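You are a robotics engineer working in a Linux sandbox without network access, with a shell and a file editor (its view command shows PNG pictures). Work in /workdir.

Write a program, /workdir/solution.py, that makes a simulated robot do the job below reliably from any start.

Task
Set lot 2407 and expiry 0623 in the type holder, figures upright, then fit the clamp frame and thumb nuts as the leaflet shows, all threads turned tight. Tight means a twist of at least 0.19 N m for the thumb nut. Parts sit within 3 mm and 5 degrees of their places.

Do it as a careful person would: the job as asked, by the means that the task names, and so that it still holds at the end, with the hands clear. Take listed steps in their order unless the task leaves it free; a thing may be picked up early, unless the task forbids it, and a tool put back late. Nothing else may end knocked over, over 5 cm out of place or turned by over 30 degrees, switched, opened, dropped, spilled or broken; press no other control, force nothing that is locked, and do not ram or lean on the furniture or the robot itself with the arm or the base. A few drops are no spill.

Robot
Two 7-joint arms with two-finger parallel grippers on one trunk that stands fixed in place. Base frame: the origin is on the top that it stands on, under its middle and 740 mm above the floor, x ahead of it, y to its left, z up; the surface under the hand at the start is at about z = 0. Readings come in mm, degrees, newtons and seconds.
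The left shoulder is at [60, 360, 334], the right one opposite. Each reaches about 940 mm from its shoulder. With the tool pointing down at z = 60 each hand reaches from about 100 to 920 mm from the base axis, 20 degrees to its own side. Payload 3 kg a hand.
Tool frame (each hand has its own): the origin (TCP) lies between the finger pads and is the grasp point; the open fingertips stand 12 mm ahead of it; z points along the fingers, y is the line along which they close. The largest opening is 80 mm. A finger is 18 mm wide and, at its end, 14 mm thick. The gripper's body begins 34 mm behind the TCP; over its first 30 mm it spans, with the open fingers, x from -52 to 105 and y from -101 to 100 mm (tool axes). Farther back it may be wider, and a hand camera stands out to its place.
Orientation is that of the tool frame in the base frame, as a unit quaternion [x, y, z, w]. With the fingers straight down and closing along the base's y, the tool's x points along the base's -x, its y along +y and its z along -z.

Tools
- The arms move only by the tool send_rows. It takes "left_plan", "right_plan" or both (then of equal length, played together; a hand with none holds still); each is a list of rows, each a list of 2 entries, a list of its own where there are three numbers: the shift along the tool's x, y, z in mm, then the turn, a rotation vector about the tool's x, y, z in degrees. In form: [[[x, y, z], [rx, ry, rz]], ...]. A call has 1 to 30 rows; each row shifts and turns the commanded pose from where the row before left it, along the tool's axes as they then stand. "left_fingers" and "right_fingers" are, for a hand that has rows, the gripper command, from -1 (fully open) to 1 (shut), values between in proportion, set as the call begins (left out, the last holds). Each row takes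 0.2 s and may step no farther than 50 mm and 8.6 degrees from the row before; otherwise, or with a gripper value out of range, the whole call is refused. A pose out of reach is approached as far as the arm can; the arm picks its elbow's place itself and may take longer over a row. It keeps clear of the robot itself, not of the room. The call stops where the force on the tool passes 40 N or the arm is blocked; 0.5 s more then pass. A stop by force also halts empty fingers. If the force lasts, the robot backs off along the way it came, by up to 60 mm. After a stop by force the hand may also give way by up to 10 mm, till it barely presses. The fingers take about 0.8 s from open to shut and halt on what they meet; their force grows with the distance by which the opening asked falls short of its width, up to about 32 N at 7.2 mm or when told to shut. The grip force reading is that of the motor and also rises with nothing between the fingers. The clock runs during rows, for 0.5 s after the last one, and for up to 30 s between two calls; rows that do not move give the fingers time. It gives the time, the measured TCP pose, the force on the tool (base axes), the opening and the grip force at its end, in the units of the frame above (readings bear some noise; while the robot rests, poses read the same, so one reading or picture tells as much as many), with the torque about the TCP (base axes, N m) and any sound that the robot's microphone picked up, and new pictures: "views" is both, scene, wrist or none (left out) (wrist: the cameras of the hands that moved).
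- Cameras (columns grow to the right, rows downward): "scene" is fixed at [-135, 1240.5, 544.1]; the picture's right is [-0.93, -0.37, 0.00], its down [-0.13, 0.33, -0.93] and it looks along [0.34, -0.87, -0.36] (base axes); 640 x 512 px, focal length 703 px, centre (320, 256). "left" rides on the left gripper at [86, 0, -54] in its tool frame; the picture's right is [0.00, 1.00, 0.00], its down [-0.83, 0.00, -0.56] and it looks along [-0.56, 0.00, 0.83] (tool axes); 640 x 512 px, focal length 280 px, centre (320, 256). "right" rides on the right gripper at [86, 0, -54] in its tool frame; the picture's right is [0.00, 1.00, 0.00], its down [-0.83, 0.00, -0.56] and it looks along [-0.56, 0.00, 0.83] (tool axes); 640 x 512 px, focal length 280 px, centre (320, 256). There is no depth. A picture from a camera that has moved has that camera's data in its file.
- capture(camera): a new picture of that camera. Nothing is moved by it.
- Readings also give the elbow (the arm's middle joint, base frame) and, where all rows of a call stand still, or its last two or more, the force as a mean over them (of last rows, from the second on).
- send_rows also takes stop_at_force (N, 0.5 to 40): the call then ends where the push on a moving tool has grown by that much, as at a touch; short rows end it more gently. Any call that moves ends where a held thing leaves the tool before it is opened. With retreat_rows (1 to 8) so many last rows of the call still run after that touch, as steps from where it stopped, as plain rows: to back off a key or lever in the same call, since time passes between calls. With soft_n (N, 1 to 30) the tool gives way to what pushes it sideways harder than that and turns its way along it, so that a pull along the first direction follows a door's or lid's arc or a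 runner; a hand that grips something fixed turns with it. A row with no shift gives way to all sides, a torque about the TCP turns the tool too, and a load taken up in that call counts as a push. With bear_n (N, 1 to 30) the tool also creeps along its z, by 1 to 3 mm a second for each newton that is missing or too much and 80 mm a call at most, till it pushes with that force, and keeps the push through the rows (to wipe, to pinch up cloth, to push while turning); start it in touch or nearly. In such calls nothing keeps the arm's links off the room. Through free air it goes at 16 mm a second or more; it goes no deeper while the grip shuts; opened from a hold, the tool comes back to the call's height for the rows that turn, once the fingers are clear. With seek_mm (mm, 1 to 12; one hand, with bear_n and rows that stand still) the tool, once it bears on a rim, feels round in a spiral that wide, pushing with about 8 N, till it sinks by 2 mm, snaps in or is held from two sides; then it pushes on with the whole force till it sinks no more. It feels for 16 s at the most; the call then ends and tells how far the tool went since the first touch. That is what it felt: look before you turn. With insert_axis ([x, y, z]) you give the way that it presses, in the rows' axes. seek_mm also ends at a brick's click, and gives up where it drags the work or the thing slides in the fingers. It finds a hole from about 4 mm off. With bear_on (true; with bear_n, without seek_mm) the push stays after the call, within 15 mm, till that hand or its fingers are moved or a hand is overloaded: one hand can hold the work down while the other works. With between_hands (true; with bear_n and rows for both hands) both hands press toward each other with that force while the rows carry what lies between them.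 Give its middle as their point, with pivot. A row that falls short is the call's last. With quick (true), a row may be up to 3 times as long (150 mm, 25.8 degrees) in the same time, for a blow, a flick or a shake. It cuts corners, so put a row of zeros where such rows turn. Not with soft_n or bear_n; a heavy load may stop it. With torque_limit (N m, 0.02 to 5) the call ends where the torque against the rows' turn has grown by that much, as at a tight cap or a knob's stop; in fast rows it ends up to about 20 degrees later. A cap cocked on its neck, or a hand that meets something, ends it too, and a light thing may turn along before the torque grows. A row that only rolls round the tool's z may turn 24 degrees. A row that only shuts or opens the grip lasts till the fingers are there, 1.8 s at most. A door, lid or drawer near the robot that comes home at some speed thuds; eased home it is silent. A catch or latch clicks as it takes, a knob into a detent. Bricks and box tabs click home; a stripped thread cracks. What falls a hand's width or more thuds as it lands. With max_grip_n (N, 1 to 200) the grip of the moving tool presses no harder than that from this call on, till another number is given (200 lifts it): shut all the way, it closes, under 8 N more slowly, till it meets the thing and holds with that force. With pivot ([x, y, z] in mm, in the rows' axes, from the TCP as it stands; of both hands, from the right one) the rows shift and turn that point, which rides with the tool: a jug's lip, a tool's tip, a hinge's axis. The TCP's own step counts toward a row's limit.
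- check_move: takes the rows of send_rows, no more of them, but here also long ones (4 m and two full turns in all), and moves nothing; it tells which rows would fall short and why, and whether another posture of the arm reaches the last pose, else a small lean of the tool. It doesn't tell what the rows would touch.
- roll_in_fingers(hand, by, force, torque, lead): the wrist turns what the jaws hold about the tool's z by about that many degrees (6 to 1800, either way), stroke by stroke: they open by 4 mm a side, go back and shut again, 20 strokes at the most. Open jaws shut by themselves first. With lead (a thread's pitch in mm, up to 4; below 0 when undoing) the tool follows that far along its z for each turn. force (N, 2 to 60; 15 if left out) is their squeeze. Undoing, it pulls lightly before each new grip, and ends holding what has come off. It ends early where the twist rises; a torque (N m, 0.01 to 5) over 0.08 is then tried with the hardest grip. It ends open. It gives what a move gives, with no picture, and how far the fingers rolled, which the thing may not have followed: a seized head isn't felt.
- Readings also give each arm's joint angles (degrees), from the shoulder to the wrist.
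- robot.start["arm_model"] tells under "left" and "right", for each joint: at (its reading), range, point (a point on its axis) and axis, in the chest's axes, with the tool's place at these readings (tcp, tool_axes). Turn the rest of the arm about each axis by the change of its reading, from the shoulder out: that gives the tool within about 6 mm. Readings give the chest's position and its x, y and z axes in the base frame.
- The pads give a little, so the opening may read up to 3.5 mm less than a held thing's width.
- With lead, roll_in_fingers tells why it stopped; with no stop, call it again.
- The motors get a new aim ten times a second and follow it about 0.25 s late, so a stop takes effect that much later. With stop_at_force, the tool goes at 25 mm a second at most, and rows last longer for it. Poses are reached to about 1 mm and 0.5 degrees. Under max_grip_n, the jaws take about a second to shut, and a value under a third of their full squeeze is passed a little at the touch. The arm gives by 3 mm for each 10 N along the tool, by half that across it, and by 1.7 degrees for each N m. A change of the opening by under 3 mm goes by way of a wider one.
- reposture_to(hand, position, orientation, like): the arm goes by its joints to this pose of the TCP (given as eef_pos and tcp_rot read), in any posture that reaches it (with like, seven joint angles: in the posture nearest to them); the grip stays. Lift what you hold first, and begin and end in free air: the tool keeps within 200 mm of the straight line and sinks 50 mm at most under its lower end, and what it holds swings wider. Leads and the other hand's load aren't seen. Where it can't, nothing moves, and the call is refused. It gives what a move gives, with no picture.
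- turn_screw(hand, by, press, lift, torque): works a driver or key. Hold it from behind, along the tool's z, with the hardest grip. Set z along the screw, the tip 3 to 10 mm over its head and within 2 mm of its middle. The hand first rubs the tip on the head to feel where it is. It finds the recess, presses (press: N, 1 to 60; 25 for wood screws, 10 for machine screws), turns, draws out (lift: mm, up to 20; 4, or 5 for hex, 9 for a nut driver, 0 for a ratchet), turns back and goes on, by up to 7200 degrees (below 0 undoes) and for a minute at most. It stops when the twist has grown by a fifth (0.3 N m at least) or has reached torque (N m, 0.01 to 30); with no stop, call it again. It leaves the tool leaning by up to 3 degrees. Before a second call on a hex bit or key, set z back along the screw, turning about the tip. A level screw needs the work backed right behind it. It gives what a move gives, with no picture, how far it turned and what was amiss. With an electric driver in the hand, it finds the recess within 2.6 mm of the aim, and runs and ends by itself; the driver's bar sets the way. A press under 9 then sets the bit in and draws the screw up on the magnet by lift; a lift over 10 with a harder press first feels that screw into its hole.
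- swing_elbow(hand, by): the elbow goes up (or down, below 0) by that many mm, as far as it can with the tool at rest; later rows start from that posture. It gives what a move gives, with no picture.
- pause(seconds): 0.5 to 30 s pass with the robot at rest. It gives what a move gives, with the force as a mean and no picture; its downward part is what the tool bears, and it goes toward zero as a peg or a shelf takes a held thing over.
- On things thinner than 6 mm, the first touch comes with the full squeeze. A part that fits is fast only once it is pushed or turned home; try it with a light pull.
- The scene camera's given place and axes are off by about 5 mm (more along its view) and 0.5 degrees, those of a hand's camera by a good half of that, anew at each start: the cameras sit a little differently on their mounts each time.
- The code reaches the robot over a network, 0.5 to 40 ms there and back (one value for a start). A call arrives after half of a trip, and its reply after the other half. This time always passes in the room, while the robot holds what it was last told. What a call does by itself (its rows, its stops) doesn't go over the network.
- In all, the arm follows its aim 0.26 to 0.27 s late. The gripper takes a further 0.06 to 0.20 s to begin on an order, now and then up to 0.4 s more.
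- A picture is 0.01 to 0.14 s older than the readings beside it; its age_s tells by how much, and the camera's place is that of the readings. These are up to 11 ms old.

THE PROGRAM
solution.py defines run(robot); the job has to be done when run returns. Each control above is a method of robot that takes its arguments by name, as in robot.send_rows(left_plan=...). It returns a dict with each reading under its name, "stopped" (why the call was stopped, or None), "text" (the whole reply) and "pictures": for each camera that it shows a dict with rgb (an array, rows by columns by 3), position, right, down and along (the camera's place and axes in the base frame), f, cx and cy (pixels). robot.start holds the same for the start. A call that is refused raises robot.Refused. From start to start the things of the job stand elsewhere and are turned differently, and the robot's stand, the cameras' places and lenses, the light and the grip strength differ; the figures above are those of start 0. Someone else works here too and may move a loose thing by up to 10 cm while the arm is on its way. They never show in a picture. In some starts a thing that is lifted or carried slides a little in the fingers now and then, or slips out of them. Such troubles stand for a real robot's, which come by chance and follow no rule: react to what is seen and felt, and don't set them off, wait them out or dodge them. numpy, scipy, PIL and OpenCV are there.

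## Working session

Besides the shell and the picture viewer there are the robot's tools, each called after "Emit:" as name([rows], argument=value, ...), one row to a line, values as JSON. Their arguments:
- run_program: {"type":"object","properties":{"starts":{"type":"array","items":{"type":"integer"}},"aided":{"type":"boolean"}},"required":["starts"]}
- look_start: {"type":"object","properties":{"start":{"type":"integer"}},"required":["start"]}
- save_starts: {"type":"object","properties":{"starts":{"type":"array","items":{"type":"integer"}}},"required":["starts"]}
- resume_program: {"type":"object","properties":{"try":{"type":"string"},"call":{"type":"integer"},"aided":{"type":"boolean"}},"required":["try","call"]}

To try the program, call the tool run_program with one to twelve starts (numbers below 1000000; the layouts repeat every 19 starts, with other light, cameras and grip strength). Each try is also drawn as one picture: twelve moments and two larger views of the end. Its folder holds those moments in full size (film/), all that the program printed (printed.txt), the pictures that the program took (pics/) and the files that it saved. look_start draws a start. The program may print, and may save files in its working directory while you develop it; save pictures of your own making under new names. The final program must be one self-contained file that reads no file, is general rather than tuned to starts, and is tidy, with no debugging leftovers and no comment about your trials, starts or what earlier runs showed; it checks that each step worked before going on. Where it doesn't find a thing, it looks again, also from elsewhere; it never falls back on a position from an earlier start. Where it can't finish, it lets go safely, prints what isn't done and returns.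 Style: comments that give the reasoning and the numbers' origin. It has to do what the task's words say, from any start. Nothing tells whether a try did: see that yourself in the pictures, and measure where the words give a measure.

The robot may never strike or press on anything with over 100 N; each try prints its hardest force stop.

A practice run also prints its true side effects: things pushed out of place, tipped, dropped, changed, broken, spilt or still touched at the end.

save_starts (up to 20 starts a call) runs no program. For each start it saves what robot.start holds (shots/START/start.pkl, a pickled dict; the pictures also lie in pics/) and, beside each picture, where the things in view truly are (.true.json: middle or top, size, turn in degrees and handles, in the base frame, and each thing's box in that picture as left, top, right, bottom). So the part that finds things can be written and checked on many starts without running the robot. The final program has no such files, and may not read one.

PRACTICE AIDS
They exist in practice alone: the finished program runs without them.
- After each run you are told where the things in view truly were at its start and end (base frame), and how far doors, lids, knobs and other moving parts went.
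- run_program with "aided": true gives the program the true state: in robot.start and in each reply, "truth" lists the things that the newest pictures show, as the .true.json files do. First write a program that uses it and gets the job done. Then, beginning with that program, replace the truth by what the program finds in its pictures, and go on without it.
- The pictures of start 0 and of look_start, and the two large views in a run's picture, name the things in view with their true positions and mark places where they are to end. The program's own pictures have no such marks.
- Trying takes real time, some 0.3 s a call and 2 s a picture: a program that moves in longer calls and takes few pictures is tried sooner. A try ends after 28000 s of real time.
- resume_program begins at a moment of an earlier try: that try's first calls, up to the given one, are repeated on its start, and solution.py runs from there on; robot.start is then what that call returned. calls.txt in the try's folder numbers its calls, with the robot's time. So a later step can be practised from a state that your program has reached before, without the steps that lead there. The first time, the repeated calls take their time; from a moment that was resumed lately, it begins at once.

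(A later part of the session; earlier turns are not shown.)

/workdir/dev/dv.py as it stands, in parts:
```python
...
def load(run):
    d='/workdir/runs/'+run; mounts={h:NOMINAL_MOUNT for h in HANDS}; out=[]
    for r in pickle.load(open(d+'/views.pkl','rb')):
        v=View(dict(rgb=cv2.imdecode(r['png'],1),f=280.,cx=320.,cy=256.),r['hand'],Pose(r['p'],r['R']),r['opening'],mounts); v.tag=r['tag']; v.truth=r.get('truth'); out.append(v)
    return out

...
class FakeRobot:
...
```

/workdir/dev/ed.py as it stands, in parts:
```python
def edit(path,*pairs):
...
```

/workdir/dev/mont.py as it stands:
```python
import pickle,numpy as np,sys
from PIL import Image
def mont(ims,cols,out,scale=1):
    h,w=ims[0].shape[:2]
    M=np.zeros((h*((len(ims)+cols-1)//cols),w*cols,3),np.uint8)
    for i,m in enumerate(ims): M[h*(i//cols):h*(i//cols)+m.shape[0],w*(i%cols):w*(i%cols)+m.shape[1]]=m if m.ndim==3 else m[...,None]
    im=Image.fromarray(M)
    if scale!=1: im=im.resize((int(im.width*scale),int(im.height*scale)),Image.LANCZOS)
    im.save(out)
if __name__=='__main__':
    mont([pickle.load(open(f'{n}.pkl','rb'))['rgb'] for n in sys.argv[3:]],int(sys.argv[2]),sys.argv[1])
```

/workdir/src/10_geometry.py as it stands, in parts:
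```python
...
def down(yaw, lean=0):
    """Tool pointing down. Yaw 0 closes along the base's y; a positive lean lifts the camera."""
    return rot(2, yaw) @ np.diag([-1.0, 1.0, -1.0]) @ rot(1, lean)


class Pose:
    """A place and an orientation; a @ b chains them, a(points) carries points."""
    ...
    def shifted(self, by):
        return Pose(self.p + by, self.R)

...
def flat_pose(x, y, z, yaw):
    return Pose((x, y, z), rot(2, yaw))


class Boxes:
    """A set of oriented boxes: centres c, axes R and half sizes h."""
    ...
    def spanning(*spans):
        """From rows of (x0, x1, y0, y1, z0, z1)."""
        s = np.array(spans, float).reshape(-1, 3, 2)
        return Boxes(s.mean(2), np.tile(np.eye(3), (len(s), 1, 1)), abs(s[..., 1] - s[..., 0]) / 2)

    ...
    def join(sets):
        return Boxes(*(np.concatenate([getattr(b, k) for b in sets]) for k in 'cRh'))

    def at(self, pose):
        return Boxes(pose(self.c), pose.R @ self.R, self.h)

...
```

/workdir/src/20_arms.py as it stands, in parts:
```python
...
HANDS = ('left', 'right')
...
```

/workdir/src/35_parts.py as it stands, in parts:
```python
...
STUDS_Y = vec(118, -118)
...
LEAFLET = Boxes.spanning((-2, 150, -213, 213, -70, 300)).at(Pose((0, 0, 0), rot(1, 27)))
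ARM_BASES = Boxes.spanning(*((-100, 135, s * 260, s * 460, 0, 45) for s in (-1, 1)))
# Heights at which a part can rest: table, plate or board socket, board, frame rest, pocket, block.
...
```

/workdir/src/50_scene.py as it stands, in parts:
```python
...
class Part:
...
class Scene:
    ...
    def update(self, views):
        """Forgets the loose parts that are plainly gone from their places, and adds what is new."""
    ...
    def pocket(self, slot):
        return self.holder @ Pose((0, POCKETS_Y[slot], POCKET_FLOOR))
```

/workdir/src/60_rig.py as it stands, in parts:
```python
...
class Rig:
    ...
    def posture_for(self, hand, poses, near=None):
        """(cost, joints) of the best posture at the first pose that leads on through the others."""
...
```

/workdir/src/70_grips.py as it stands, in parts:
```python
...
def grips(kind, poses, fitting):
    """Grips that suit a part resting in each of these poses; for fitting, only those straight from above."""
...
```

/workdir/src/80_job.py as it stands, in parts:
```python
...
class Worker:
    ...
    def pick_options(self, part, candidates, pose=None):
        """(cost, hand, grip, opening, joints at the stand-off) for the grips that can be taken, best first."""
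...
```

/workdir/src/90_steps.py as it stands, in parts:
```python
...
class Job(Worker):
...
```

```bash
cd /workdir && cat src/90_steps.py; cat dev/debug.py dev/full.py dev/survey.py dev/dv.py dev/ed.py
```

```text
# ---------------------------------------------------------------------------
# The steps of the leaflet.
# ---------------------------------------------------------------------------

TRIES = 14  # for any one step; standing a part up or looking for it counts as a try

STROKE = 120  # degrees that the wrist turns a nut in one grip
PITCH = 1.0  # M6
# Twists in N m. A nut runs down with under 0.05. The pads slip on its knurl at 0.3 to 0.4.
SEATING_TWIST, FINAL_TWIST, PROOF_TWIST = 0.15, 0.4, 0.24


class Job(Worker):
    def __init__(self, robot):
        super().__init__(robot)
        self.steps = {'withdrawing the hands': self.withdraw, 'finding the type holder': self.survey}
        self.steps.update({self.type_step(slot): partial(self.set_type, slot) for slot in range(len(CODE))})
        self.steps.update({'proofreading the code': self.proofread, 'the clamp frame': self.fit_frame,
                           'the thumb nut at the LOT end': partial(self.fit_nut, STUDS_Y[0]),
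                           'the thumb nut at the EXP end': partial(self.fit_nut, STUDS_Y[1])})
        self.done = set()
        self.types = {}  # by pocket
        self.first_views = []

    @staticmethod
    def type_step(slot):
        return f'figure {CODE[slot]} in pocket {slot + 1}'

    def undone(self):
        return [name for name in self.steps if name not in self.done]

    def work(self):
        """Always takes the first step that is not done. A step returns True once it has checked its result."""
        tries = dict.fromkeys(self.steps, TRIES)
        while self.undone() and tries[self.undone()[0]]:
            name = self.undone()[0]
            tries[name] -= 1
            log('==', name)
            try:
                if self.steps[name]():
                    self.done.add(name)
            except Trouble as trouble:
                print(f'{name}: {trouble}')
                log('TROUBLE', trouble)
                self.recover()

    def finish(self):
        """Leaves the hands empty and clear."""
        for _ in range(3):
            try:
                self.get_clear()
                if self.hand:
                    self.rig.travel(self.hand, PARKED, parking=True)
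                return
            except Trouble as trouble:
                print(f'parking: {trouble}')

    def withdraw(self):
        self.rig.withdraw()
        return True

    def survey(self):
        scene, views = self.scene, self.first_views
        views += self.overview()
        if not scene.find_leaflet(views) and self.searches < 2:
            return False
        for view in views:
            scene.prepare(view)
        if not scene.find_holder(views):
            return False
        self.calibrate(views)
        scene.fixed['holder'] = HOLDER.at(scene.holder)
        scene.find_board(views)
        scene.find_spares(views)
        scene.update(views)
        del scene.fixed['unknown']
        log('PARTS', scene.holder.p, scene.holder.yaw, *[f'\n  {p.kind} {p.figure} {p.middle} {p.pose.R[:, 2]}' for p in scene.parts])
        return True

    def calibrate(self, earlier):
        """Fits each camera's mount, and the holder's pose, to the pockets seen from three sides.

        The mounts are some 3 mm off the data sheet, and a type has 0.45 mm of play in its pocket.
        """
        scene, views, poses = self.scene, {}, []
        for hand in sorted(HANDS, key=lambda hand: hand != self.hand):
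            views[hand] = [view for view in earlier if view.hand == hand]
            for y, yaw, lean in ((50, 0, 20), (0, -90 * SIDE[hand], 0), (-50, 180, 10)):
                views[hand] += map(scene.prepare, self.look(scene.holder((0, y, BLOCK_TOP)), 150, facing(yaw, lean), (hand,)))
            pose, self.rig.mounts[hand], quality = fit_edges(
                views[hand], 'grey', lambda view, pose: POCKET_EDGES, scene.holder, vec(10, 10, 0.01, 0.01, 0.01, 3),
                (7, 5, 3, 1.5, 1, 1), 0.02, hand)
            log('calibrated', hand, pose.p, round(pose.yaw, 2), round(quality, 2))
            if quality < 0.6:
                raise Trouble(f'the {hand} camera could not be calibrated')
            poses.append(pose)
        scene.holder = flat_pose(*(poses[0].p + poses[1].p)[:2] / 2, 0, heading(poses[0].R[:, 0] + poses[1].R[:, 0]))

    def fetch(self, parts, goals, stroke=0):
        """Picks up one of the parts, for the one of the goal poses that is returned.

        Where something else has to be done first, that is done and None is returned.
        """
        scene = self.scene
        in_the_way = [part for part in scene.loose() if scene.on_block(part)]
        if not parts:
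            self.search()
            return None
        plans = [(plan, part) for part in parts if in_the_way in ([], [part])
                 for plan in [self.plan_fitting(part, goals, stroke)] if plan]
        log('fit plans', *[f'{plan[0]:.1f} {plan[1]} {part.middle.round()}' for plan, part in plans])
        if not plans:
            self.bring_out(in_the_way or sorted(parts, key=lambda part: not part.upright), goals[0].p)
            return None
        plan, part = min(plans, key=lambda p: p[0][0] + norm(p[1].middle - goals[0].p) / 400)
        self.pick(part, *plan[1:5])
        return plan[5]

    def seat(self, goal, depth, slack, stroke=0):
        """Brings the held part over its place and presses it the last `depth` mm, less `slack`, into it."""
        rig, hand, kind = self.rig, self.hand, self.held.kind
        for _ in range(2):
            # Beside the block the part is seen against the table, not against the types already set.
            self.carry(goal, self.scene.holder.R @ vec(30, 0, 0), stroke)
            if not self.inspect() or not self.grip_is_true():
                raise Trouble(f'the {kind} has shifted in the fingers')
            tool = goal @ self.inside.inverse()
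            for height in (depth + 14, depth + 3):
                rig.line(hand, tool.shifted(height * Z), 8)
            self.height_over(goal)
            rig.send(hand, [STILL] * 10, bear_n=8)
            for radius in (2.5, 4.5):
                if self.height_over(goal) > slack and self.grip_is_true():
                    rig.send(hand, [STILL] * 6, bear_n=8, seek_mm=radius)
            self.check_grip()
            if self.height_over(goal) < slack:
                return
            rig.rise(hand, CARRY_HEIGHT)
        raise Trouble(f'the {kind} does not go into its place')

    def check_placed(self, part, goal, views):
        """Whether the pictures show a part in its place; if they don't, it counts as loose."""
        part.placed = self.scene.sits_at(part, goal, views)
        if not part.placed:
            self.scene_of_work = part.middle
            raise Trouble(f'the {part.kind} is not seen in its place')

    def set_type(self, slot):
        scene, figure, pocket = self.scene, CODE[slot], self.scene.pocket(slot)
        types = [part for part in scene.loose('type') if part.figure == figure]
        unread = [part for part in scene.loose('type') if part.figure is None]
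        if unread and not types:
            for part in [part for part in unread if part.upright][:1]:
                self.review(part.middle)
                if part.figure or part not in scene.parts:
                    return False
            self.bring_out(unread, pocket.p)
            return False
        # A nought is the same either way up.
        goal = self.fetch(types, [pocket, pocket @ HALF_TURN][:1 + (figure == '0')])
        if not goal:
            return False
        part = self.types[slot] = self.held
        self.seat(goal, BLOCK_TOP - POCKET_FLOOR, 3)
        self.release(goal)
        self.check_placed(part, goal, [self.photograph()])
        return True

    def proofread(self):
        """Reads the whole code again before the frame locks it in."""
        scene = self.scene
        self.scene_of_work = scene.holder.p
        views = [scene.prepare(view) for y in (45, -45) for view in self.look(scene.holder((0, y, 48)), 140, facing(0, 25))]
        if not views:
            raise Trouble('the holder cannot be looked at')
        for slot, part in self.types.items():
            pocket = scene.pocket(slot)
            part.placed = (scene.sits_at(part, part.pose, views) and scene.read(part, views) and part.figure == CODE[slot]
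                           and (part.figure == '0' or part.pose.R[:, 0] @ pocket.R[:, 0] > 0))
            if not part.placed:
                self.done.discard(self.type_step(slot))
        if not all(part.placed for part in self.types.values()):
            raise Trouble('the code does not read as it should')
        return True

    def fit_frame(self):
        seat = self.scene.holder.shifted(BLOCK_TOP * Z)
        goal = self.fetch(self.scene.loose('frame'), [seat, seat @ HALF_TURN])
        if not goal:
            return False
        part = self.held
        self.seat(goal, STUD_TOP - BLOCK_TOP, 2)
        self.release(goal)
        self.check_placed(part, goal, [self.photograph()])
        return True

    def fit_nut(self, y):
        seat = self.scene.holder @ Pose((0, y, BLOCK_TOP + FRAME_THICKNESS))
        goal = self.fetch(self.scene.loose('nut'), [rolled(seat, yaw) for yaw in range(0, 360, 30)], STROKE)
        if not goal:
            return False
        part, thread = self.held, STUD_TOP - seat.p[2]
        # The stud's tip goes 1.5 mm into the nut before the thread takes.
        self.seat(goal, thread, thread - 0.5, STROKE)
        self.screw_down(goal)
        self.release(goal)
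        self.check_placed(part, goal, [self.photograph()])
        return True

    def turn_nut(self, pivot, degrees, step, twist):
        """Grips, and turns clockwise about a vertical line. Returns (angle turned, whether the twist stopped it)."""
        rig, hand = self.rig, self.hand
        start = rig.aims[hand]
        poses = [start] + [flat_pose(*pivot[:2], -PITCH * a / 360, -a) @ start.shifted(-pivot * (1, 1, 0))
                           for a in np.arange(step, degrees + 1, step)]
        rows = [rig.rows(a, b, 50, 8.6)[0] for a, b in zip(poses, poses[1:])]
        stopped = rig.send(hand, [STILL] + rows, 0, torque_limit=twist)
        log('   turn', round(wrap(start.yaw - rig.pose(hand).yaw)), rig.pose(hand).p, rig.reading[f'{hand}_ft_force'], rig.reading[f'{hand}_wrist_torque'], rig.opening(hand))
        self.check_grip()
        return wrap(start.yaw - rig.pose(hand).yaw), bool(stopped) and 'torque' in stopped

    def turn_back(self, goal):
        """Opens by 4.5 mm a side and goes back for the next stroke."""
        rig, hand = self.rig, self.hand
        back = wrap(rig.aims[hand].yaw - goal.yaw)
        count = 1 + int(abs(back) / 24)
        rows = [[[0, 0, 0], [0, 0, back / count]]] * count + rig.rows(rolled(rig.aims[hand], back), goal, 5)
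        stopped = rig.send(hand, [STILL] + rows, self.grip.width + 9)
        if stopped:
            raise Trouble(stopped)

    def screw_down(self, goal):
        """Runs the held nut down its stud and tightens it, stroke by stroke."""
        rig, hand = self.rig, self.hand
        start, turned = rig.aims[hand], 0.0
        pivot = (start @ self.inside).p
        lowest = (goal @ self.grip.tool).p[2]

        def stroke(degrees, step, twist):
            nonlocal pivot, turned
            if turned:
                self.turn_back(Pose((*goal.p[:2], max(start.p[2] - PITCH * turned / 360, lowest)), down(heading(-start.R[:, 0]))))
                pivot = goal.p
            angle, firm = self.turn_nut(pivot, degrees, step, twist)
            turned += max(angle, 10)
            return firm

        # Six turns bring it down on the frame; nine leave room for a late start of the thread.
        while turned < 9 * 360:
            if stroke(STROKE, 8, SEATING_TWIST):
                for _ in range(2):
                    stroke(48, 6, FINAL_TWIST)
                if stroke(48, 4, PROOF_TWIST):
                    log('   tight after', turned)
                    return
        self.release(goal)
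        raise Trouble('the nut does not come tight')


def run(robot):
    job = Job(robot)
    try:
        job.work()
    finally:
        job.finish()
    print('Not done: ' + '; '.join(job.undone()) if job.undone() else 'The code is set, the frame is on and both nuts are tight.')


# ---- dev only ----
import pickle, time, sys, traceback
np.set_printoptions(suppress=True, precision=2, linewidth=200)
_LOG = open('log.txt', 'w', buffering=1); _N = [0]; _VIEWS = []
def log(*a): print(*a, file=_LOG)
def instrument(job, verbose=False):
    rig = job.rig; call = rig.call; photo = rig.photograph
    def logged(control, arm, **a):
        try: r = call(control, arm, **a)
        except Trouble as e: log('REFUSED', control, rig.joints(a.get('hand', rig.active)).round(), np.round(a.get('like', 0)), str(e)[:150]); raise
        _N[0] += 1
        if r or any(k in a for k in ('seek_mm', 'by')):
            h = arm; extra = {k: v for k, v in a.items() if 'plan' not in k}
            text = ' '.join(l for l in rig.reading['text'].split('\n') if not l.startswith(('left', 'right', 'chest', 't:', 'truth')))
            text = text.replace('the commanded pose is now the measured one', 'C=M')
            log(f"#{_N[0]} t{rig.reading['t']}", control, extra, 'p', rig.pose(h).p, 'F', np.array(rig.reading[f'{h}_ft_force']), 'T', np.array(rig.reading[f'{h}_wrist_torque']), 'gap', rig.opening(h), '|', text[:420])
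        return r
    def photograph(hand):
        v = photo(hand)
        _VIEWS.append(dict(tag=str(_N[0]), png=cv2.imencode('.png', v.rgb)[1], hand=hand, p=v.tool.p, R=v.tool.R, opening=v.opening, truth=rig.reading.get('truth')))
        log(f'#{_N[0]} photo {len(_VIEWS) - 1} {hand} t{rig.reading["t"]}')
        return v
    rig.call, rig.photograph = logged, photograph
def dump(job, name):
    sc = job.scene; P = lambda p: p and (p.p, p.R)
    pickle.dump(dict(n=_N[0], mounts={h: P(m) for h, m in job.rig.mounts.items()}, active=job.rig.active, holder=P(sc.holder), board=P(sc.board),
                     fixed={k: (b.c, b.R, b.h) for k, b in sc.fixed.items()}, parts=[(p.kind, P(p.pose), p.figure, p.placed) for p in sc.parts]), open(f'state_{name}.pkl', 'wb'))
    log(f'#{_N[0]} STATE {name}')
def restore(job, path):
    d = pickle.load(open(path, 'rb')); sc = job.scene; P = lambda p: p and Pose(*p)
    job.rig.mounts.update({h: P(m) for h, m in d['mounts'].items()}); job.rig.active = d['active']; sc.holder, sc.board = P(d['holder']), P(d['board'])
    sc.fixed = {k: Boxes(*b) for k, b in d['fixed'].items()}; _N[0] = d['n']
    for kind, pose, figure, placed in d['parts']: sc.parts.append(Part(kind, P(pose), figure)); sc.parts[-1].placed = placed
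def finish(job):
    pickle.dump(_VIEWS, open('views.pkl', 'wb')); log('cpu', time.process_time())
def run(robot):
    job = Job(robot); instrument(job)
    try:
        job.work(); job.finish()
    except Exception: log(traceback.format_exc()); print('EXCEPTION')
    log('UNDONE', job.undone()); print('undone', job.undone())
    finish(job)
def run(robot):
    job = Job(robot); instrument(job)
    job.steps = dict(list(job.steps.items())[:2])
    try:
        job.work(); dump(job, 'survey'); job.finish()
    except Exception: log(traceback.format_exc()); print('EXCEPTION')
    print(''.join(sorted(p.figure or p.kind[0] for p in job.scene.parts)))
    finish(job)
import pickle,glob,sys,os
for _f in sorted(glob.glob('/workdir/src/*.py')): exec(compile(open(_f).read(),_f,'exec'))
from mont import mont
np.set_printoptions(suppress=True,precision=2,linewidth=200)
def load(run):
    d='/workdir/runs/'+run; mounts={h:NOMINAL_MOUNT for h in HANDS}; out=[]
    for r in pickle.load(open(d+'/views.pkl','rb')):
        v=View(dict(rgb=cv2.imdecode(r['png'],1),f=280.,cx=320.,cy=256.),r['hand'],Pose(r['p'],r['R']),r['opening'],mounts); v.tag=r['tag']; v.truth=r.get('truth'); out.append(v)
    return out

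RUNS=['009_start0']+[f'010_start{i}' for i in (3,5,10,11,13,16,17)]
def truth(V,tags=('survey',)):
    T={}
    for v in V:
        if v.tag in tags:
            for t in v.truth: T[(t['name'],round(t['centre'][0]/8),round(t['centre'][1]/8))]=t
    return list(T.values())
def crop(v,c,half=40,zoom=4,draw=(),img=None):
    px=v.project(c).round(); im=v.rgb if img is None else np.clip(np.repeat(img[...,None],3,2),0,255).astype(np.uint8)
    M=np.array([[zoom,0,-zoom*(px[0]-half)],[0,zoom,-zoom*(px[1]-half)]],float)
    out=cv2.warpAffine(np.ascontiguousarray(im),M,(2*half*zoom,)*2,flags=cv2.INTER_CUBIC)
    for pts,col in draw:
        for q in (v.project(pts)@M[:,:2].T+M[:,2]).reshape(-1,2): cv2.circle(out,tuple(int(round(k)) for k in np.clip(q,-1e4,1e4)),1,col,-1)
    return out
def log(*a): pass
def calibrated(run):
    """views of a full run, with mounts refitted from its first views"""
    V=load(run); f=f'/tmp/cal2_{run}.pkl'
    import re
    text=open(f'/workdir/runs/{run}/log.txt').read()
    m=re.search(r'PARTS \[(.*?)\] (\S+)',text); H=flat_pose(*map(float,m[1].split()),float(m[2]))
    n=len(re.findall(r' photo ',text[:m.start()]))
    if not os.path.exists(f):
        d={}
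        for hand in HANDS:
            _,mm,q=fit_edges([v for v in V[:n] if v.hand==hand],'grey',lambda v,p:POCKET_EDGES,H,vec(10,10,.01,.01,.01,3),(7,5,3,1.5,1,1),0.02,hand); d[hand]=(mm.p,mm.R)
        pickle.dump(d,open(f,'wb'))
    for h,m in pickle.load(open(f,'rb')).items(): V[0].mounts[h]=Pose(*m)
    return V,H,n
def wire(boxes,n=12):
    c=boxes.corners().reshape(-1,8,3); t=np.linspace(0,1,n)[:,None]
    return np.concatenate([b[i]+t*(b[i^k]-b[i]) for b in c for i in range(8) for k in (1,2,4) if i<i^k])
class FakeRobot:
    def __init__(s):
        s.start={}
        for h in HANDS:
            p,R,_=forward(h,PARKED); s.start.update({f'{h}_eef_pos':p,f'{h}_tcp_rot':Rotation.from_matrix(R).as_quat(),f'{h}_joint angles':PARKED,f'{h}_finger_gap':80})
def fake_job(i):
    """a Job whose scene holds layout i's true fixed things"""
    import layouts
    job=Job(FakeRobot()); sc=job.scene; del sc.fixed['unknown']; T=layouts.things(i)
    for t in T:
        P=flat_pose(*t['centre'][:2],0,t['yaw']+90)
        if t['name']=='type board': sc.board=P; sc.fixed['board']=BOARD.at(P); sc.holder=P@Pose((-105,-275,0)); sc.fixed['holder']=HOLDER.at(sc.holder)
        if t['name']=='code leaflet': sc.fixed['leaflet']=LEAFLET.at(P@Pose((-68,0,0)))
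        if t['name']=='blue clamp frame': sc.parts.append(Part('frame',P.shifted(14*Z)))
        if 'figure' in t['name'] and t['tilt']<5: sc.parts.append(Part('type',P.shifted((t['centre'][2]-14)*Z)))
        if t['name']=='thumb nut': sc.parts.append(Part('nut',P))
    return job,T
def edit(path,*pairs):
    path=path if path.startswith('/') else '/workdir/src/'+path
    s=open(path).read()
    for a,b in pairs:
        if isinstance(a,tuple):
            i=s.index(a[0]); s=s[:i]+b+(s[s.index(a[1],i):] if a[1] else '')
        else:
            assert s.count(a)==1,(s.count(a),a)
            s=s.replace(a,b)
    open(path,'w').write(s)
```

```bash
cd /workdir && cat /tmp/sim.py; cat dev/layouts.py; ls runs | tail -30; ls runs/022_start36
```

```text
import sys; sys.path.insert(0,'/workdir/dev')
from dv import *
import time
seed=int(sys.argv[1]); jitter=float(sys.argv[2]); rng=np.random.default_rng(seed)
for i in map(int,sys.argv[3:]):
    job,T=fake_job(i); sc=job.scene
    if i==6: sc.holder=flat_pose(259,-306,0,5); sc.fixed['holder']=HOLDER.at(sc.holder)
    if sc.holder is None: print(i,'no board'); continue
    for t in T:
        if 'figure' in t['name'] and t['tilt']>5:
            P=flat_pose(*t['centre'][:2],0,t['yaw']+90)@TYPE_RESTS[2] if t['tilt']>95 else flat_pose(*t['centre'][:2],0,rng.uniform(0,360))@TYPE_RESTS[1]
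            sc.parts.append(Part('type',P))
    for p in sc.parts: p.placed=(abs(sc.board.inverse()(p.middle)[:2])<(48,98)).all() and p.kind=='type'
    t0=time.time(); print(i,end=': ')
    for k,part in enumerate(sc.loose()):
        keep=part.pose
        while jitter and part.kind!='frame':
            part.pose=flat_pose(*(keep.p[:2]+rng.uniform(40,100)*rot(2,rng.uniform(0,360))[:2,0]),keep.p[2] if not keep.R[2,2]>.97 else 0,rng.uniform(0,360))@Pose((0,0,0),keep.R)
            if SHAPES[part.kind].gap(part.pose.p[None],part.pose.R[None],sc.room(part).above(1))[0]>8 and min(norm(part.middle[:2]-b) for b in ((60,360),(60,-360),(-27,0)))>117 and part.middle[0]>60: break
        pk=sc.pocket(int(rng.integers(8))); seat=sc.holder.shifted(32*Z); st=sc.holder@Pose((0,rng.choice(STUDS_Y),40))
        goals,stroke={'type':([pk],0),'frame':([seat,seat@HALF_TURN],0),'nut':([rolled(st,a) for a in range(0,360,30)],120)}[part.kind]
        out=f'{part.kind[0]}{part.middle[:2].round().astype(int)}'; n=0
        for n in range(5):
            plan=job.plan_fitting(part,goals,stroke)
            if plan: out+=f' F{plan[0]:.1f}'; break
            plan=job.plan_moving(part,goals[0].p)
            if plan: out+=f' M{plan[0]:.1f}'; part.pose=plan[5]@plan[6].pose; continue
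            plan=job.plan_dragging(part)
            if plan: out+=f' D{plan[0]:.1f}w{plan[2].width:.0f}'; part.pose=part.pose.shifted(plan[5]); continue
            out+=' NONE'; break
        if n or 'NONE' in out or plan[0]>3: print(out,end='; ')
        part.pose=keep
    print(f'{time.time()-t0:.0f}s',flush=True)
from dv import *
import json
def things(i):
    T={}
    for f in glob.glob(f'/workdir/shots/{i}/pics/*.true.json'):
        d=json.load(open(f)); d=d if isinstance(d,list) else d.get('things',d)
        for t in d:
            if 'centre' in t: T[(t['name'],tuple(t['centre']))]=t
    return list(T.values())
if __name__=='__main__':
  ims=[]
  for i in range(19):
    im=np.full((290,480,3),235,np.uint8); P=lambda p:(np.stack([240-p[...,1]*.37,270-p[...,0]*.37],-1)).astype(np.int32)
    def box(c,s,yaw,col,fill=True):
        q=flat_pose(c[0],c[1],0,yaw)(np.array([[1,1,0],[1,-1,0],[-1,-1,0],[-1,1,0]])*vec(*s)/2)
        cv2.fillConvexPoly(im,P(q),col) if fill else cv2.polylines(im,[P(q)],1,col)
    for c,r in (((60,360),73),((60,-360),73),((-27,0),40)): cv2.circle(im,tuple(map(int,P(vec(*c)))),int(r*.37),(120,120,120),-1)
    for t in sorted(things(i),key=lambda t:-t['size'][0]):
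        n=t['name']; col=(200,150,0) if 'figure' in n else (0,0,255) if 'clamp' in n else (0,160,0) if 'nut' in n else (170,170,170)
        if t.get('tilt',0)>20: col=(255,0,0)
        if 'brush' in n or 'magn' in n: col=(120,0,120)
        box(t['centre'],t['size'],t['yaw'],col)
        if n=='type board':
            H=flat_pose(*t['centre'][:2],0,t['yaw']+90)@Pose((-105,-275,0)); box(H((-12,0,0)),(80,296,0),H.yaw,(0,0,0),False)
    cv2.putText(im,str(i),(4,18),0,.6,(0,0,0),2); im[:,-1]=0; im[-1]=0; ims.append(im)
  mont(ims,4,'/tmp/v/a.png')
010_start16
010_start17
010_start3
010_start5
010_start6
011_start1
012_start1
013_start1
014_start1
015_start1
016_start1
017_start1
018_start0
018_start1
018_start13
018_start2
019_start0
019_start1
019_start13
019_start2
020_start1
021_start1
022_start22
022_start25
022_start29
022_start30
022_start31
022_start34
022_start36
022_start37
calls.txt
film
film.png
log.txt
pics
printed.txt
solution.py
state_survey.pkl
views.pkl
```

```bash
cd /workdir && for d in runs/022_*; do echo $d; grep -a -A16 PARTS $d/log.txt | grep -av '^#' | cut -c1-100 | head -16; done | head -150
```

```text
runs/022_start22
PARTS [209.86 -99.89   0.  ] -0.03863278296776249 
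  type 8 [289.68  95.12  21.  ] [ 0. -0.  1.] 
  type 5 [289.75 191.44  21.  ] [ 0. -0.  1.] 
  type 1 [339.65 191.32  21.  ] [ 0. -0.  1.] 
  frame None [ 300.52 -330.74   18.  ] [ 0. -0.  1.] 
  type 7 [289.74 -28.53  13.  ] [-0. -0.  1.] 
  type 6 [349.04 -25.23  13.  ] [-0.  0.  1.] 
  type 0 [ 94.76 -12.34  13.  ] [ 0. -0.  1.] 
  type 2 [399.15 -10.47  13.  ] [-0. -0.  1.] 
  type 3 [234.22  81.49  13.  ] [ 0. -0.  1.] 
  type 2 [217.94 246.    13.  ] [ 0. -0.  1.] 
  type 4 [412.29 128.24  13.  ] [-0. -0.  1.] 
  type 0 [491.45  94.06  13.  ] [-0. -0.  1.] 
  nut None [ 228.87 -292.03   12.  ] [-0.  0.  1.] 
  nut None [ 222.41 -415.1    12.  ] [-0.  0.  1.]
cpu 40.21289644
runs/022_start25
PARTS [ 209.84 -199.93    0.  ] -0.0325921102224586 
  type 8 [ 322.99 -105.01   21.  ] [-0. -0.  1.] 
  type 5 [313.53  -9.28  21.  ] [0. 0. 1.] 
  type 1 [363.27  -4.82  21.  ] [0. 0. 1.] 
  frame None [ 283.31 -499.02   18.  ] [0. 0. 1.] 
  type None [267.59 -59.66   6.9 ] [-0.84  0.54  0.  ] 
  type 3 [ 262.88 -157.53   13.  ] [ 0. -0.  1.] 
  type 0 [ 394.19 -269.53   13.  ] [ 0. -0.  1.] 
  type 0 [ 304.71 -188.51   13.  ] [-0. -0.  1.] 
  type 7 [ 328.66 -325.6    13.  ] [-0.  0.  1.] 
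  type 4 [329.85 175.74  13.  ] [-0. -0.  1.] 
  type 2 [279.79 228.81  13.  ] [-0. -0.  1.] 
  type 2 [126.86 193.22  13.  ] [-0.  0.  1.] 
  nut None [ 283.97 -250.37   12.  ] [-0. -0.  1.]
cpu 40.109265965
runs/022_start29
PARTS [260.01 -49.95   0.  ] 0.08787522569990765 
  type 8 [340.23 145.15  21.  ] [0. 0. 1.] 
  type 5 [339.86 240.98  21.  ] [-0.  0.  1.] 
  type 1 [389.68 241.64  21.  ] [ 0. -0.  1.] 
  frame None [ 348.01 -353.27   18.  ] [-0. -0.  1.] 
  type None [187.7  -35.49   6.9 ] [-0.94  0.35  0.  ] 
  type 4 [363.14   7.67  13.  ] [-0. -0.  1.] 
  type 2 [198.82 208.46  13.  ] [ 0. -0.  1.] 
  type None [306.62  30.32   6.9 ] [ 0.3  -0.96  0.  ] 
  type 7 [452.58  36.19  13.  ] [-0. -0.  1.] 
  type 0 [361.68  81.73  13.  ] [-0. -0.  1.] 
  type 2 [328.97 360.29  13.  ] [-0. -0.  1.] 
  type 3 [481.18 236.58  13.  ] [-0. -0.  1.] 
  nut None [ 150.39 -137.8    12.  ] [0. 0. 1.] 
  nut None [ 385.1 -131.4   12. ] [-0.  0.  1.]
cpu 39.863959848
runs/022_start30
PARTS [259.85 150.15   0.  ] 0.05093799261466675 
  type 8 [339.82 344.95  21.  ] [-0.  0.  1.] 
  type 5 [339.85 441.03  21.  ] [-0. -0.  1.] 
  type 1 [389.53 441.05  21.  ] [ 0. -0.  1.] 
  frame None [353.24 -49.44  18.  ] [0. 0. 1.] 
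  type None [190.92 145.7    6.9 ] [-0.79  0.61  0.  ] 
  type 3 [165.4 230.2  13. ] [ 0. -0.  1.] 
  type 2 [365.23 113.05  13.  ] [ 0. -0.  1.] 
  type 7 [405.61 167.91  13.  ] [0. 0. 1.] 
  type 0 [451.81 152.38  13.  ] [-0. -0.  1.] 
  type 0 [376.86 289.1   13.  ] [ 0. -0.  1.] 
  type 6 [268.08 469.88  13.  ] [-0. -0.  1.] 
  type 4 [184.63 317.03  13.  ] [ 0. -0.  1.] 
  nut None [ 133.98 -221.54   12.  ] [-0. -0.  1.] 
  nut None [96.56 -2.58 12.  ] [ 0. -0.  1.]
cpu 37.916952281
runs/022_start31
PARTS [259.89  50.03   0.  ] -0.023862069254174206 
  type 8 [340.25 245.06  21.  ] [ 0. -0.  1.] 
  type 5 [340.26 341.04  21.  ] [-0. -0.  1.] 
  type 1 [390.56 340.9   21.  ] [ 0. -0.  1.] 
  frame None [ 334.53 -191.55   18.  ] [ 0. -0.  1.] 
  type None [306.51 140.38   6.9 ] [ 0.75  0.67 -0.  ] 
  type 0 [201.66 236.24  13.  ] [-0. -0.  1.] 
  type 0 [338.89 200.17  13.  ] [-0.  0.  1.] 
  type 2 [433.66  88.52  13.  ] [-0. -0.  1.] 
  type 3 [438.46 185.4   13.  ] [ 0. -0.  1.] 
  type 7 [168.02 313.18  13.  ] [ 0. -0.  1.] 
  type 6 [255.78 348.85  13.  ] [ 0. -0.  1.] 
  type 4 [340.39 508.77  13.  ] [-0.  0.  1.] 
  nut None [ 154.62 -219.06   12.  ] [0. 0. 1.] 
  nut None [300.23 -20.97  12.  ] [ 0. -0.  1.]
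cpu 36.169655297
runs/022_start34
PARTS [259.92  49.93   0.  ] -0.054329854788017634 
  type 8 [339.95 244.83  21.  ] [-0. -0.  1.] 
  type 5 [340.14 340.94  21.  ] [-0. -0.  1.] 
  type 1 [390.03 340.82  21.  ] [0. 0. 1.] 
  frame None [ 288.89 -262.18   18.  ] [-0. -0.  1.] 
  type 4 [228.42 172.09  21.  ] [0. 0. 1.] 
  type 2 [103.82 202.8   13.  ] [0. 0. 1.] 
  type 7 [425.49  78.01  13.  ] [0. 0. 1.] 
  type 0 [446.86 270.82  13.  ] [-0.  0.  1.] 
  type 6 [211.32 432.49  13.  ] [ 0. -0.  1.] 
  type 2 [262.99 263.69  13.  ] [-0. -0.  1.] 
  type 3 [237.05 321.58  13.  ] [ 0. -0.  1.] 
  type 0 [521.46 337.88  13.  ] [-0.  0.  1.] 
  nut None [308.5    0.04  12.  ] [0. 0. 1.] 
  nut None [377.09   0.06  12.  ] [0. 0. 1.]
cpu 36.33520853
runs/022_start36
PARTS [259.97 -49.89   0.  ] 0.03486475185797178 
  type 8 [340.01 145.04  21.  ] [-0. -0.  1.] 
  type 5 [340.03 241.35  21.  ] [-0.  0.  1.] 
  type 1 [390.05 240.94  21.  ] [ 0. -0.  1.] 
  frame None [ 396.1  -291.66   18.  ] [0. 0. 1.] 
  type 2 [350.23 -55.48  13.  ] [-0. -0.  1.] 
  type 6 [388.34 -31.42  13.  ] [-0. -0.  1.] 
  type None [190.32 104.32   6.9 ] [-0.75  0.66  0.  ] 
  type 2 [194.68 189.72  13.  ] [-0.  0.  1.] 
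  type 0 [371.43   9.17  13.  ] [-0.  0.  1.] 
  type None [191.78 250.71   9.08] [-0.  0. -1.] 
  type 3 [322.83  45.54  13.  ] [-0.  0.  1.] 
  type 7 [538.08 293.95  13.  ] [-0. -0.  1.] 
  nut None [ 130.41 -118.39   12.  ] [-0.  0.  1.] 
  nut None [403.81 -82.93  12.  ] [-0. -0.  1.]
cpu 39.268784958
runs/022_start37
PARTS [ 259.83 -100.04    0.  ] -0.029581585311797314 
  type 8 [339.71  95.06  21.  ] [ 0. -0.  1.] 
  type 5 [339.57 191.32  21.  ] [-0. -0.  1.] 
  type 1 [389.83 190.26  21.  ] [-0.  0.  1.] 
  frame None [ 452.39 -321.86   18.  ] [ 0. -0.  1.] 
  type 0 [380.32 -56.97  13.  ] [0. 0. 1.] 
  type 2 [335.58 -92.66  13.  ] [-0.  0.  1.] 
  type 7 [420.43  24.94  13.  ] [-0.  0.  1.] 
  type 0 [424.43 -78.47  13.  ] [-0. -0.  1.] 
  type 4 [339.42  18.34  13.  ] [-0. -0.  1.] 
  type 6 [468.72 145.35  13.  ] [-0. -0.  1.] 
  type 2 [ 458.18 -125.79   13.  ] [ 0. -0.  1.] 
  type 3 [330.26 341.47  13.  ] [-0. -0.  1.] 
  nut None [ 300.55 -168.46   12.  ] [0. 0. 1.] 
  nut None [ 327.7  -278.41   12.  ] [-0. -0.  1.]
cpu 40.868165636
```

```bash
cd /workdir && python - <<'E'
import sys; sys.path.insert(0,'dev')
from ed import edit
edit('35_parts.py',("ARM_BASES = Boxes.spanning(*((-100, 135, s * 260, s * 460, 0, 45) for s in (-1, 1)))",
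"""# An arm's foot is round at the front (four boxes make an octagon) and wider behind.
ARM_BASES = Boxes.join([Boxes.spanning((-74, 74, -31, 31, 0, 45)).at(flat_pose(60, y, 0, yaw))
                        for y in (-360, 360) for yaw in (0, 45, 90, 135)]
                       + [Boxes.spanning((-100, 77, y - 98, y + 98, 0, 45)) for y in (-360, 360)])"""))
E
cat >> dev/dv.py <<'E'
def real_job(run,name='survey'):
    job=Job(FakeRobot()); d=pickle.load(open(f'/workdir/runs/{run}/state_{name}.pkl','rb')); sc=job.scene; P=lambda p: p and Pose(*p)
    job.rig.mounts.update({h:P(m) for h,m in d['mounts'].items()}); sc.holder,sc.board=P(d['holder']),P(d['board'])
    sc.fixed={k:Boxes(*b) for k,b in d['fixed'].items()}; sc.fixed['bases']=ARM_BASES
    for kind,pose,figure,placed in d['parts']: sc.parts.append(Part(kind,P(pose),figure)); sc.parts[-1].placed=placed
    return job
E
cat > /tmp/l6.py <<'E'
import sys; sys.path.insert(0,'/workdir/dev')
from dv import *
job=real_job('022_start25'); sc=job.scene; rig=job.rig
for slot in (5,6,7):
  for lean in (-30,-15,0,15,30):
    out=[]
    for yaw in (90,-90):
        tool=Pose(sc.pocket(slot)((0,0,26)),down(yaw,lean))
        for h in HANDS:
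            f=rig.posture_for(h,[tool.shifted(45*Z),tool]); out.append(f and round(f[0],1))
    print(slot,lean,out)
for y in STUDS_Y:
  for h in HANDS:
    print(y,h,[(yaw,round(f[0],1)) for yaw in range(-180,180,10) for f in [rig.posture_for(h,[Pose(sc.holder((0,y,90)),down(yaw)),Pose(sc.holder((0,y,55)),down(yaw))])] if f])
for h in HANDS:
    print('frame',h,[(yaw,round(f[0],1)) for yaw in (90,-90) for f in [rig.posture_for(h,[Pose(sc.holder((0,0,90)),down(yaw)),Pose(sc.holder((0,0,45)),down(yaw))])] if f])
    print('frame pick',h,[round(o[0],1) for p in sc.parts if p.kind=='frame' for o in job.pick_options(p,grips('frame',[p.pose],True)) if o[1]==h])
E
python /tmp/l6.py
```

```text
5 -30 [None, None, np.float64(0.2), None]
5 -15 [np.float64(1.5), None, np.float64(0.2), np.float64(2.7)]
5 0 [np.float64(0.3), None, np.float64(0.3), None]
5 15 [np.float64(0.2), np.float64(2.7), np.float64(1.5), None]
5 30 [np.float64(0.2), None, None, None]
6 -30 [None, None, np.float64(0.2), None]
6 -15 [None, None, np.float64(0.4), np.float64(2.6)]
6 0 [np.float64(1.8), None, np.float64(1.8), None]
6 15 [np.float64(0.4), np.float64(2.6), None, None]
6 30 [np.float64(0.2), None, None, None]
7 -30 [None, None, np.float64(0.8), None]
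7 -15 [None, None, np.float64(2.3), np.float64(4.2)]
7 0 [None, None, None, None]
7 15 [np.float64(2.3), np.float64(4.2), None, None]
7 30 [np.float64(0.8), None, None, None]
118.0 left [(-180, np.float64(0.2)), (-170, np.float64(0.2)), (-160, np.float64(0.2)), (-150, np.float64(0.2)), (-140, np.float64(0.2)), (-130, np.float64(0.2)), (-120, np.float64(0.2)), (-110, np.float64(0.2)), (-100, np.float64(0.2)), (-90, np.float64(0.2)), (-80, np.float64(0.2)), (-70, np.float64(0.2)), (-60, np.float64(0.2)), (-50, np.float64(0.2)), (-40, np.float64(0.2)), (-30, np.float64(0.2)), (-20, np.float64(0.2)), (-10, np.float64(0.2)), (0, np.float64(0.2)), (10, np.float64(0.2)), (20, np.float64(0.2)), (30, np.float64(0.3)), (40, np.float64(0.5)), (50, np.float64(0.6)), (60, np.float64(0.4)), (70, np.float64(0.3)), (80, np.float64(0.2)), (90, np.float64(0.2)), (100, np.float64(0.2)), (110, np.float64(0.2)), (120, np.float64(0.2)), (130, np.float64(0.2)), (140, np.float64(0.2)), (150, np.float64(0.2)), (160, np.float64(0.2)), (170, np.float64(0.2))]
118.0 right [(-180, np.float64(1.3)), (-170, np.float64(1.3)), (-160, np.float64(1.3)), (-150, np.float64(1.3)), (-140, np.float64(1.3)), (-130, np.float64(1.3)), (-120, np.float64(1.3)), (-110, np.float64(1.3)), (-100, np.float64(1.7)), (-90, np.float64(1.5)), (-80, np.float64(1.4)), (-70, np.float64(1.4)), (-60, np.float64(1.4)), (-50, np.float64(1.4)), (-40, np.float64(1.4)), (-30, np.float64(1.3)), (-20, np.float64(1.3)), (-10, np.float64(1.3)), (0, np.float64(1.3)), (10, np.float64(1.3)), (20, np.float64(1.3)), (30, np.float64(1.3)), (40, np.float64(1.3)), (50, np.float64(1.3)), (60, np.float64(1.3)), (70, np.float64(1.3)), (80, np.float64(1.3)), (90, np.float64(1.3)), (100, np.float64(1.3)), (110, np.float64(1.3)), (120, np.float64(1.3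)), (130, np.float64(1.3)), (140, np.float64(1.3)), (150, np.float64(1.3)), (160, np.float64(1.3)), (170, np.float64(1.3))]
-118.0 left [(-180, np.float64(2.1)), (-170, np.float64(2.1)), (-160, np.float64(2.1)), (-150, np.float64(2.1)), (-140, np.float64(2.1)), (-130, np.float64(2.1)), (160, np.float64(2.2)), (170, np.float64(2.1))]
-118.0 right []
frame left [(90, np.float64(0.2)), (-90, np.float64(0.2))]
frame pick left []
frame right [(90, np.float64(2.8)), (-90, np.float64(2.8))]
frame pick right [np.float64(4.0), np.float64(4.4)]
```

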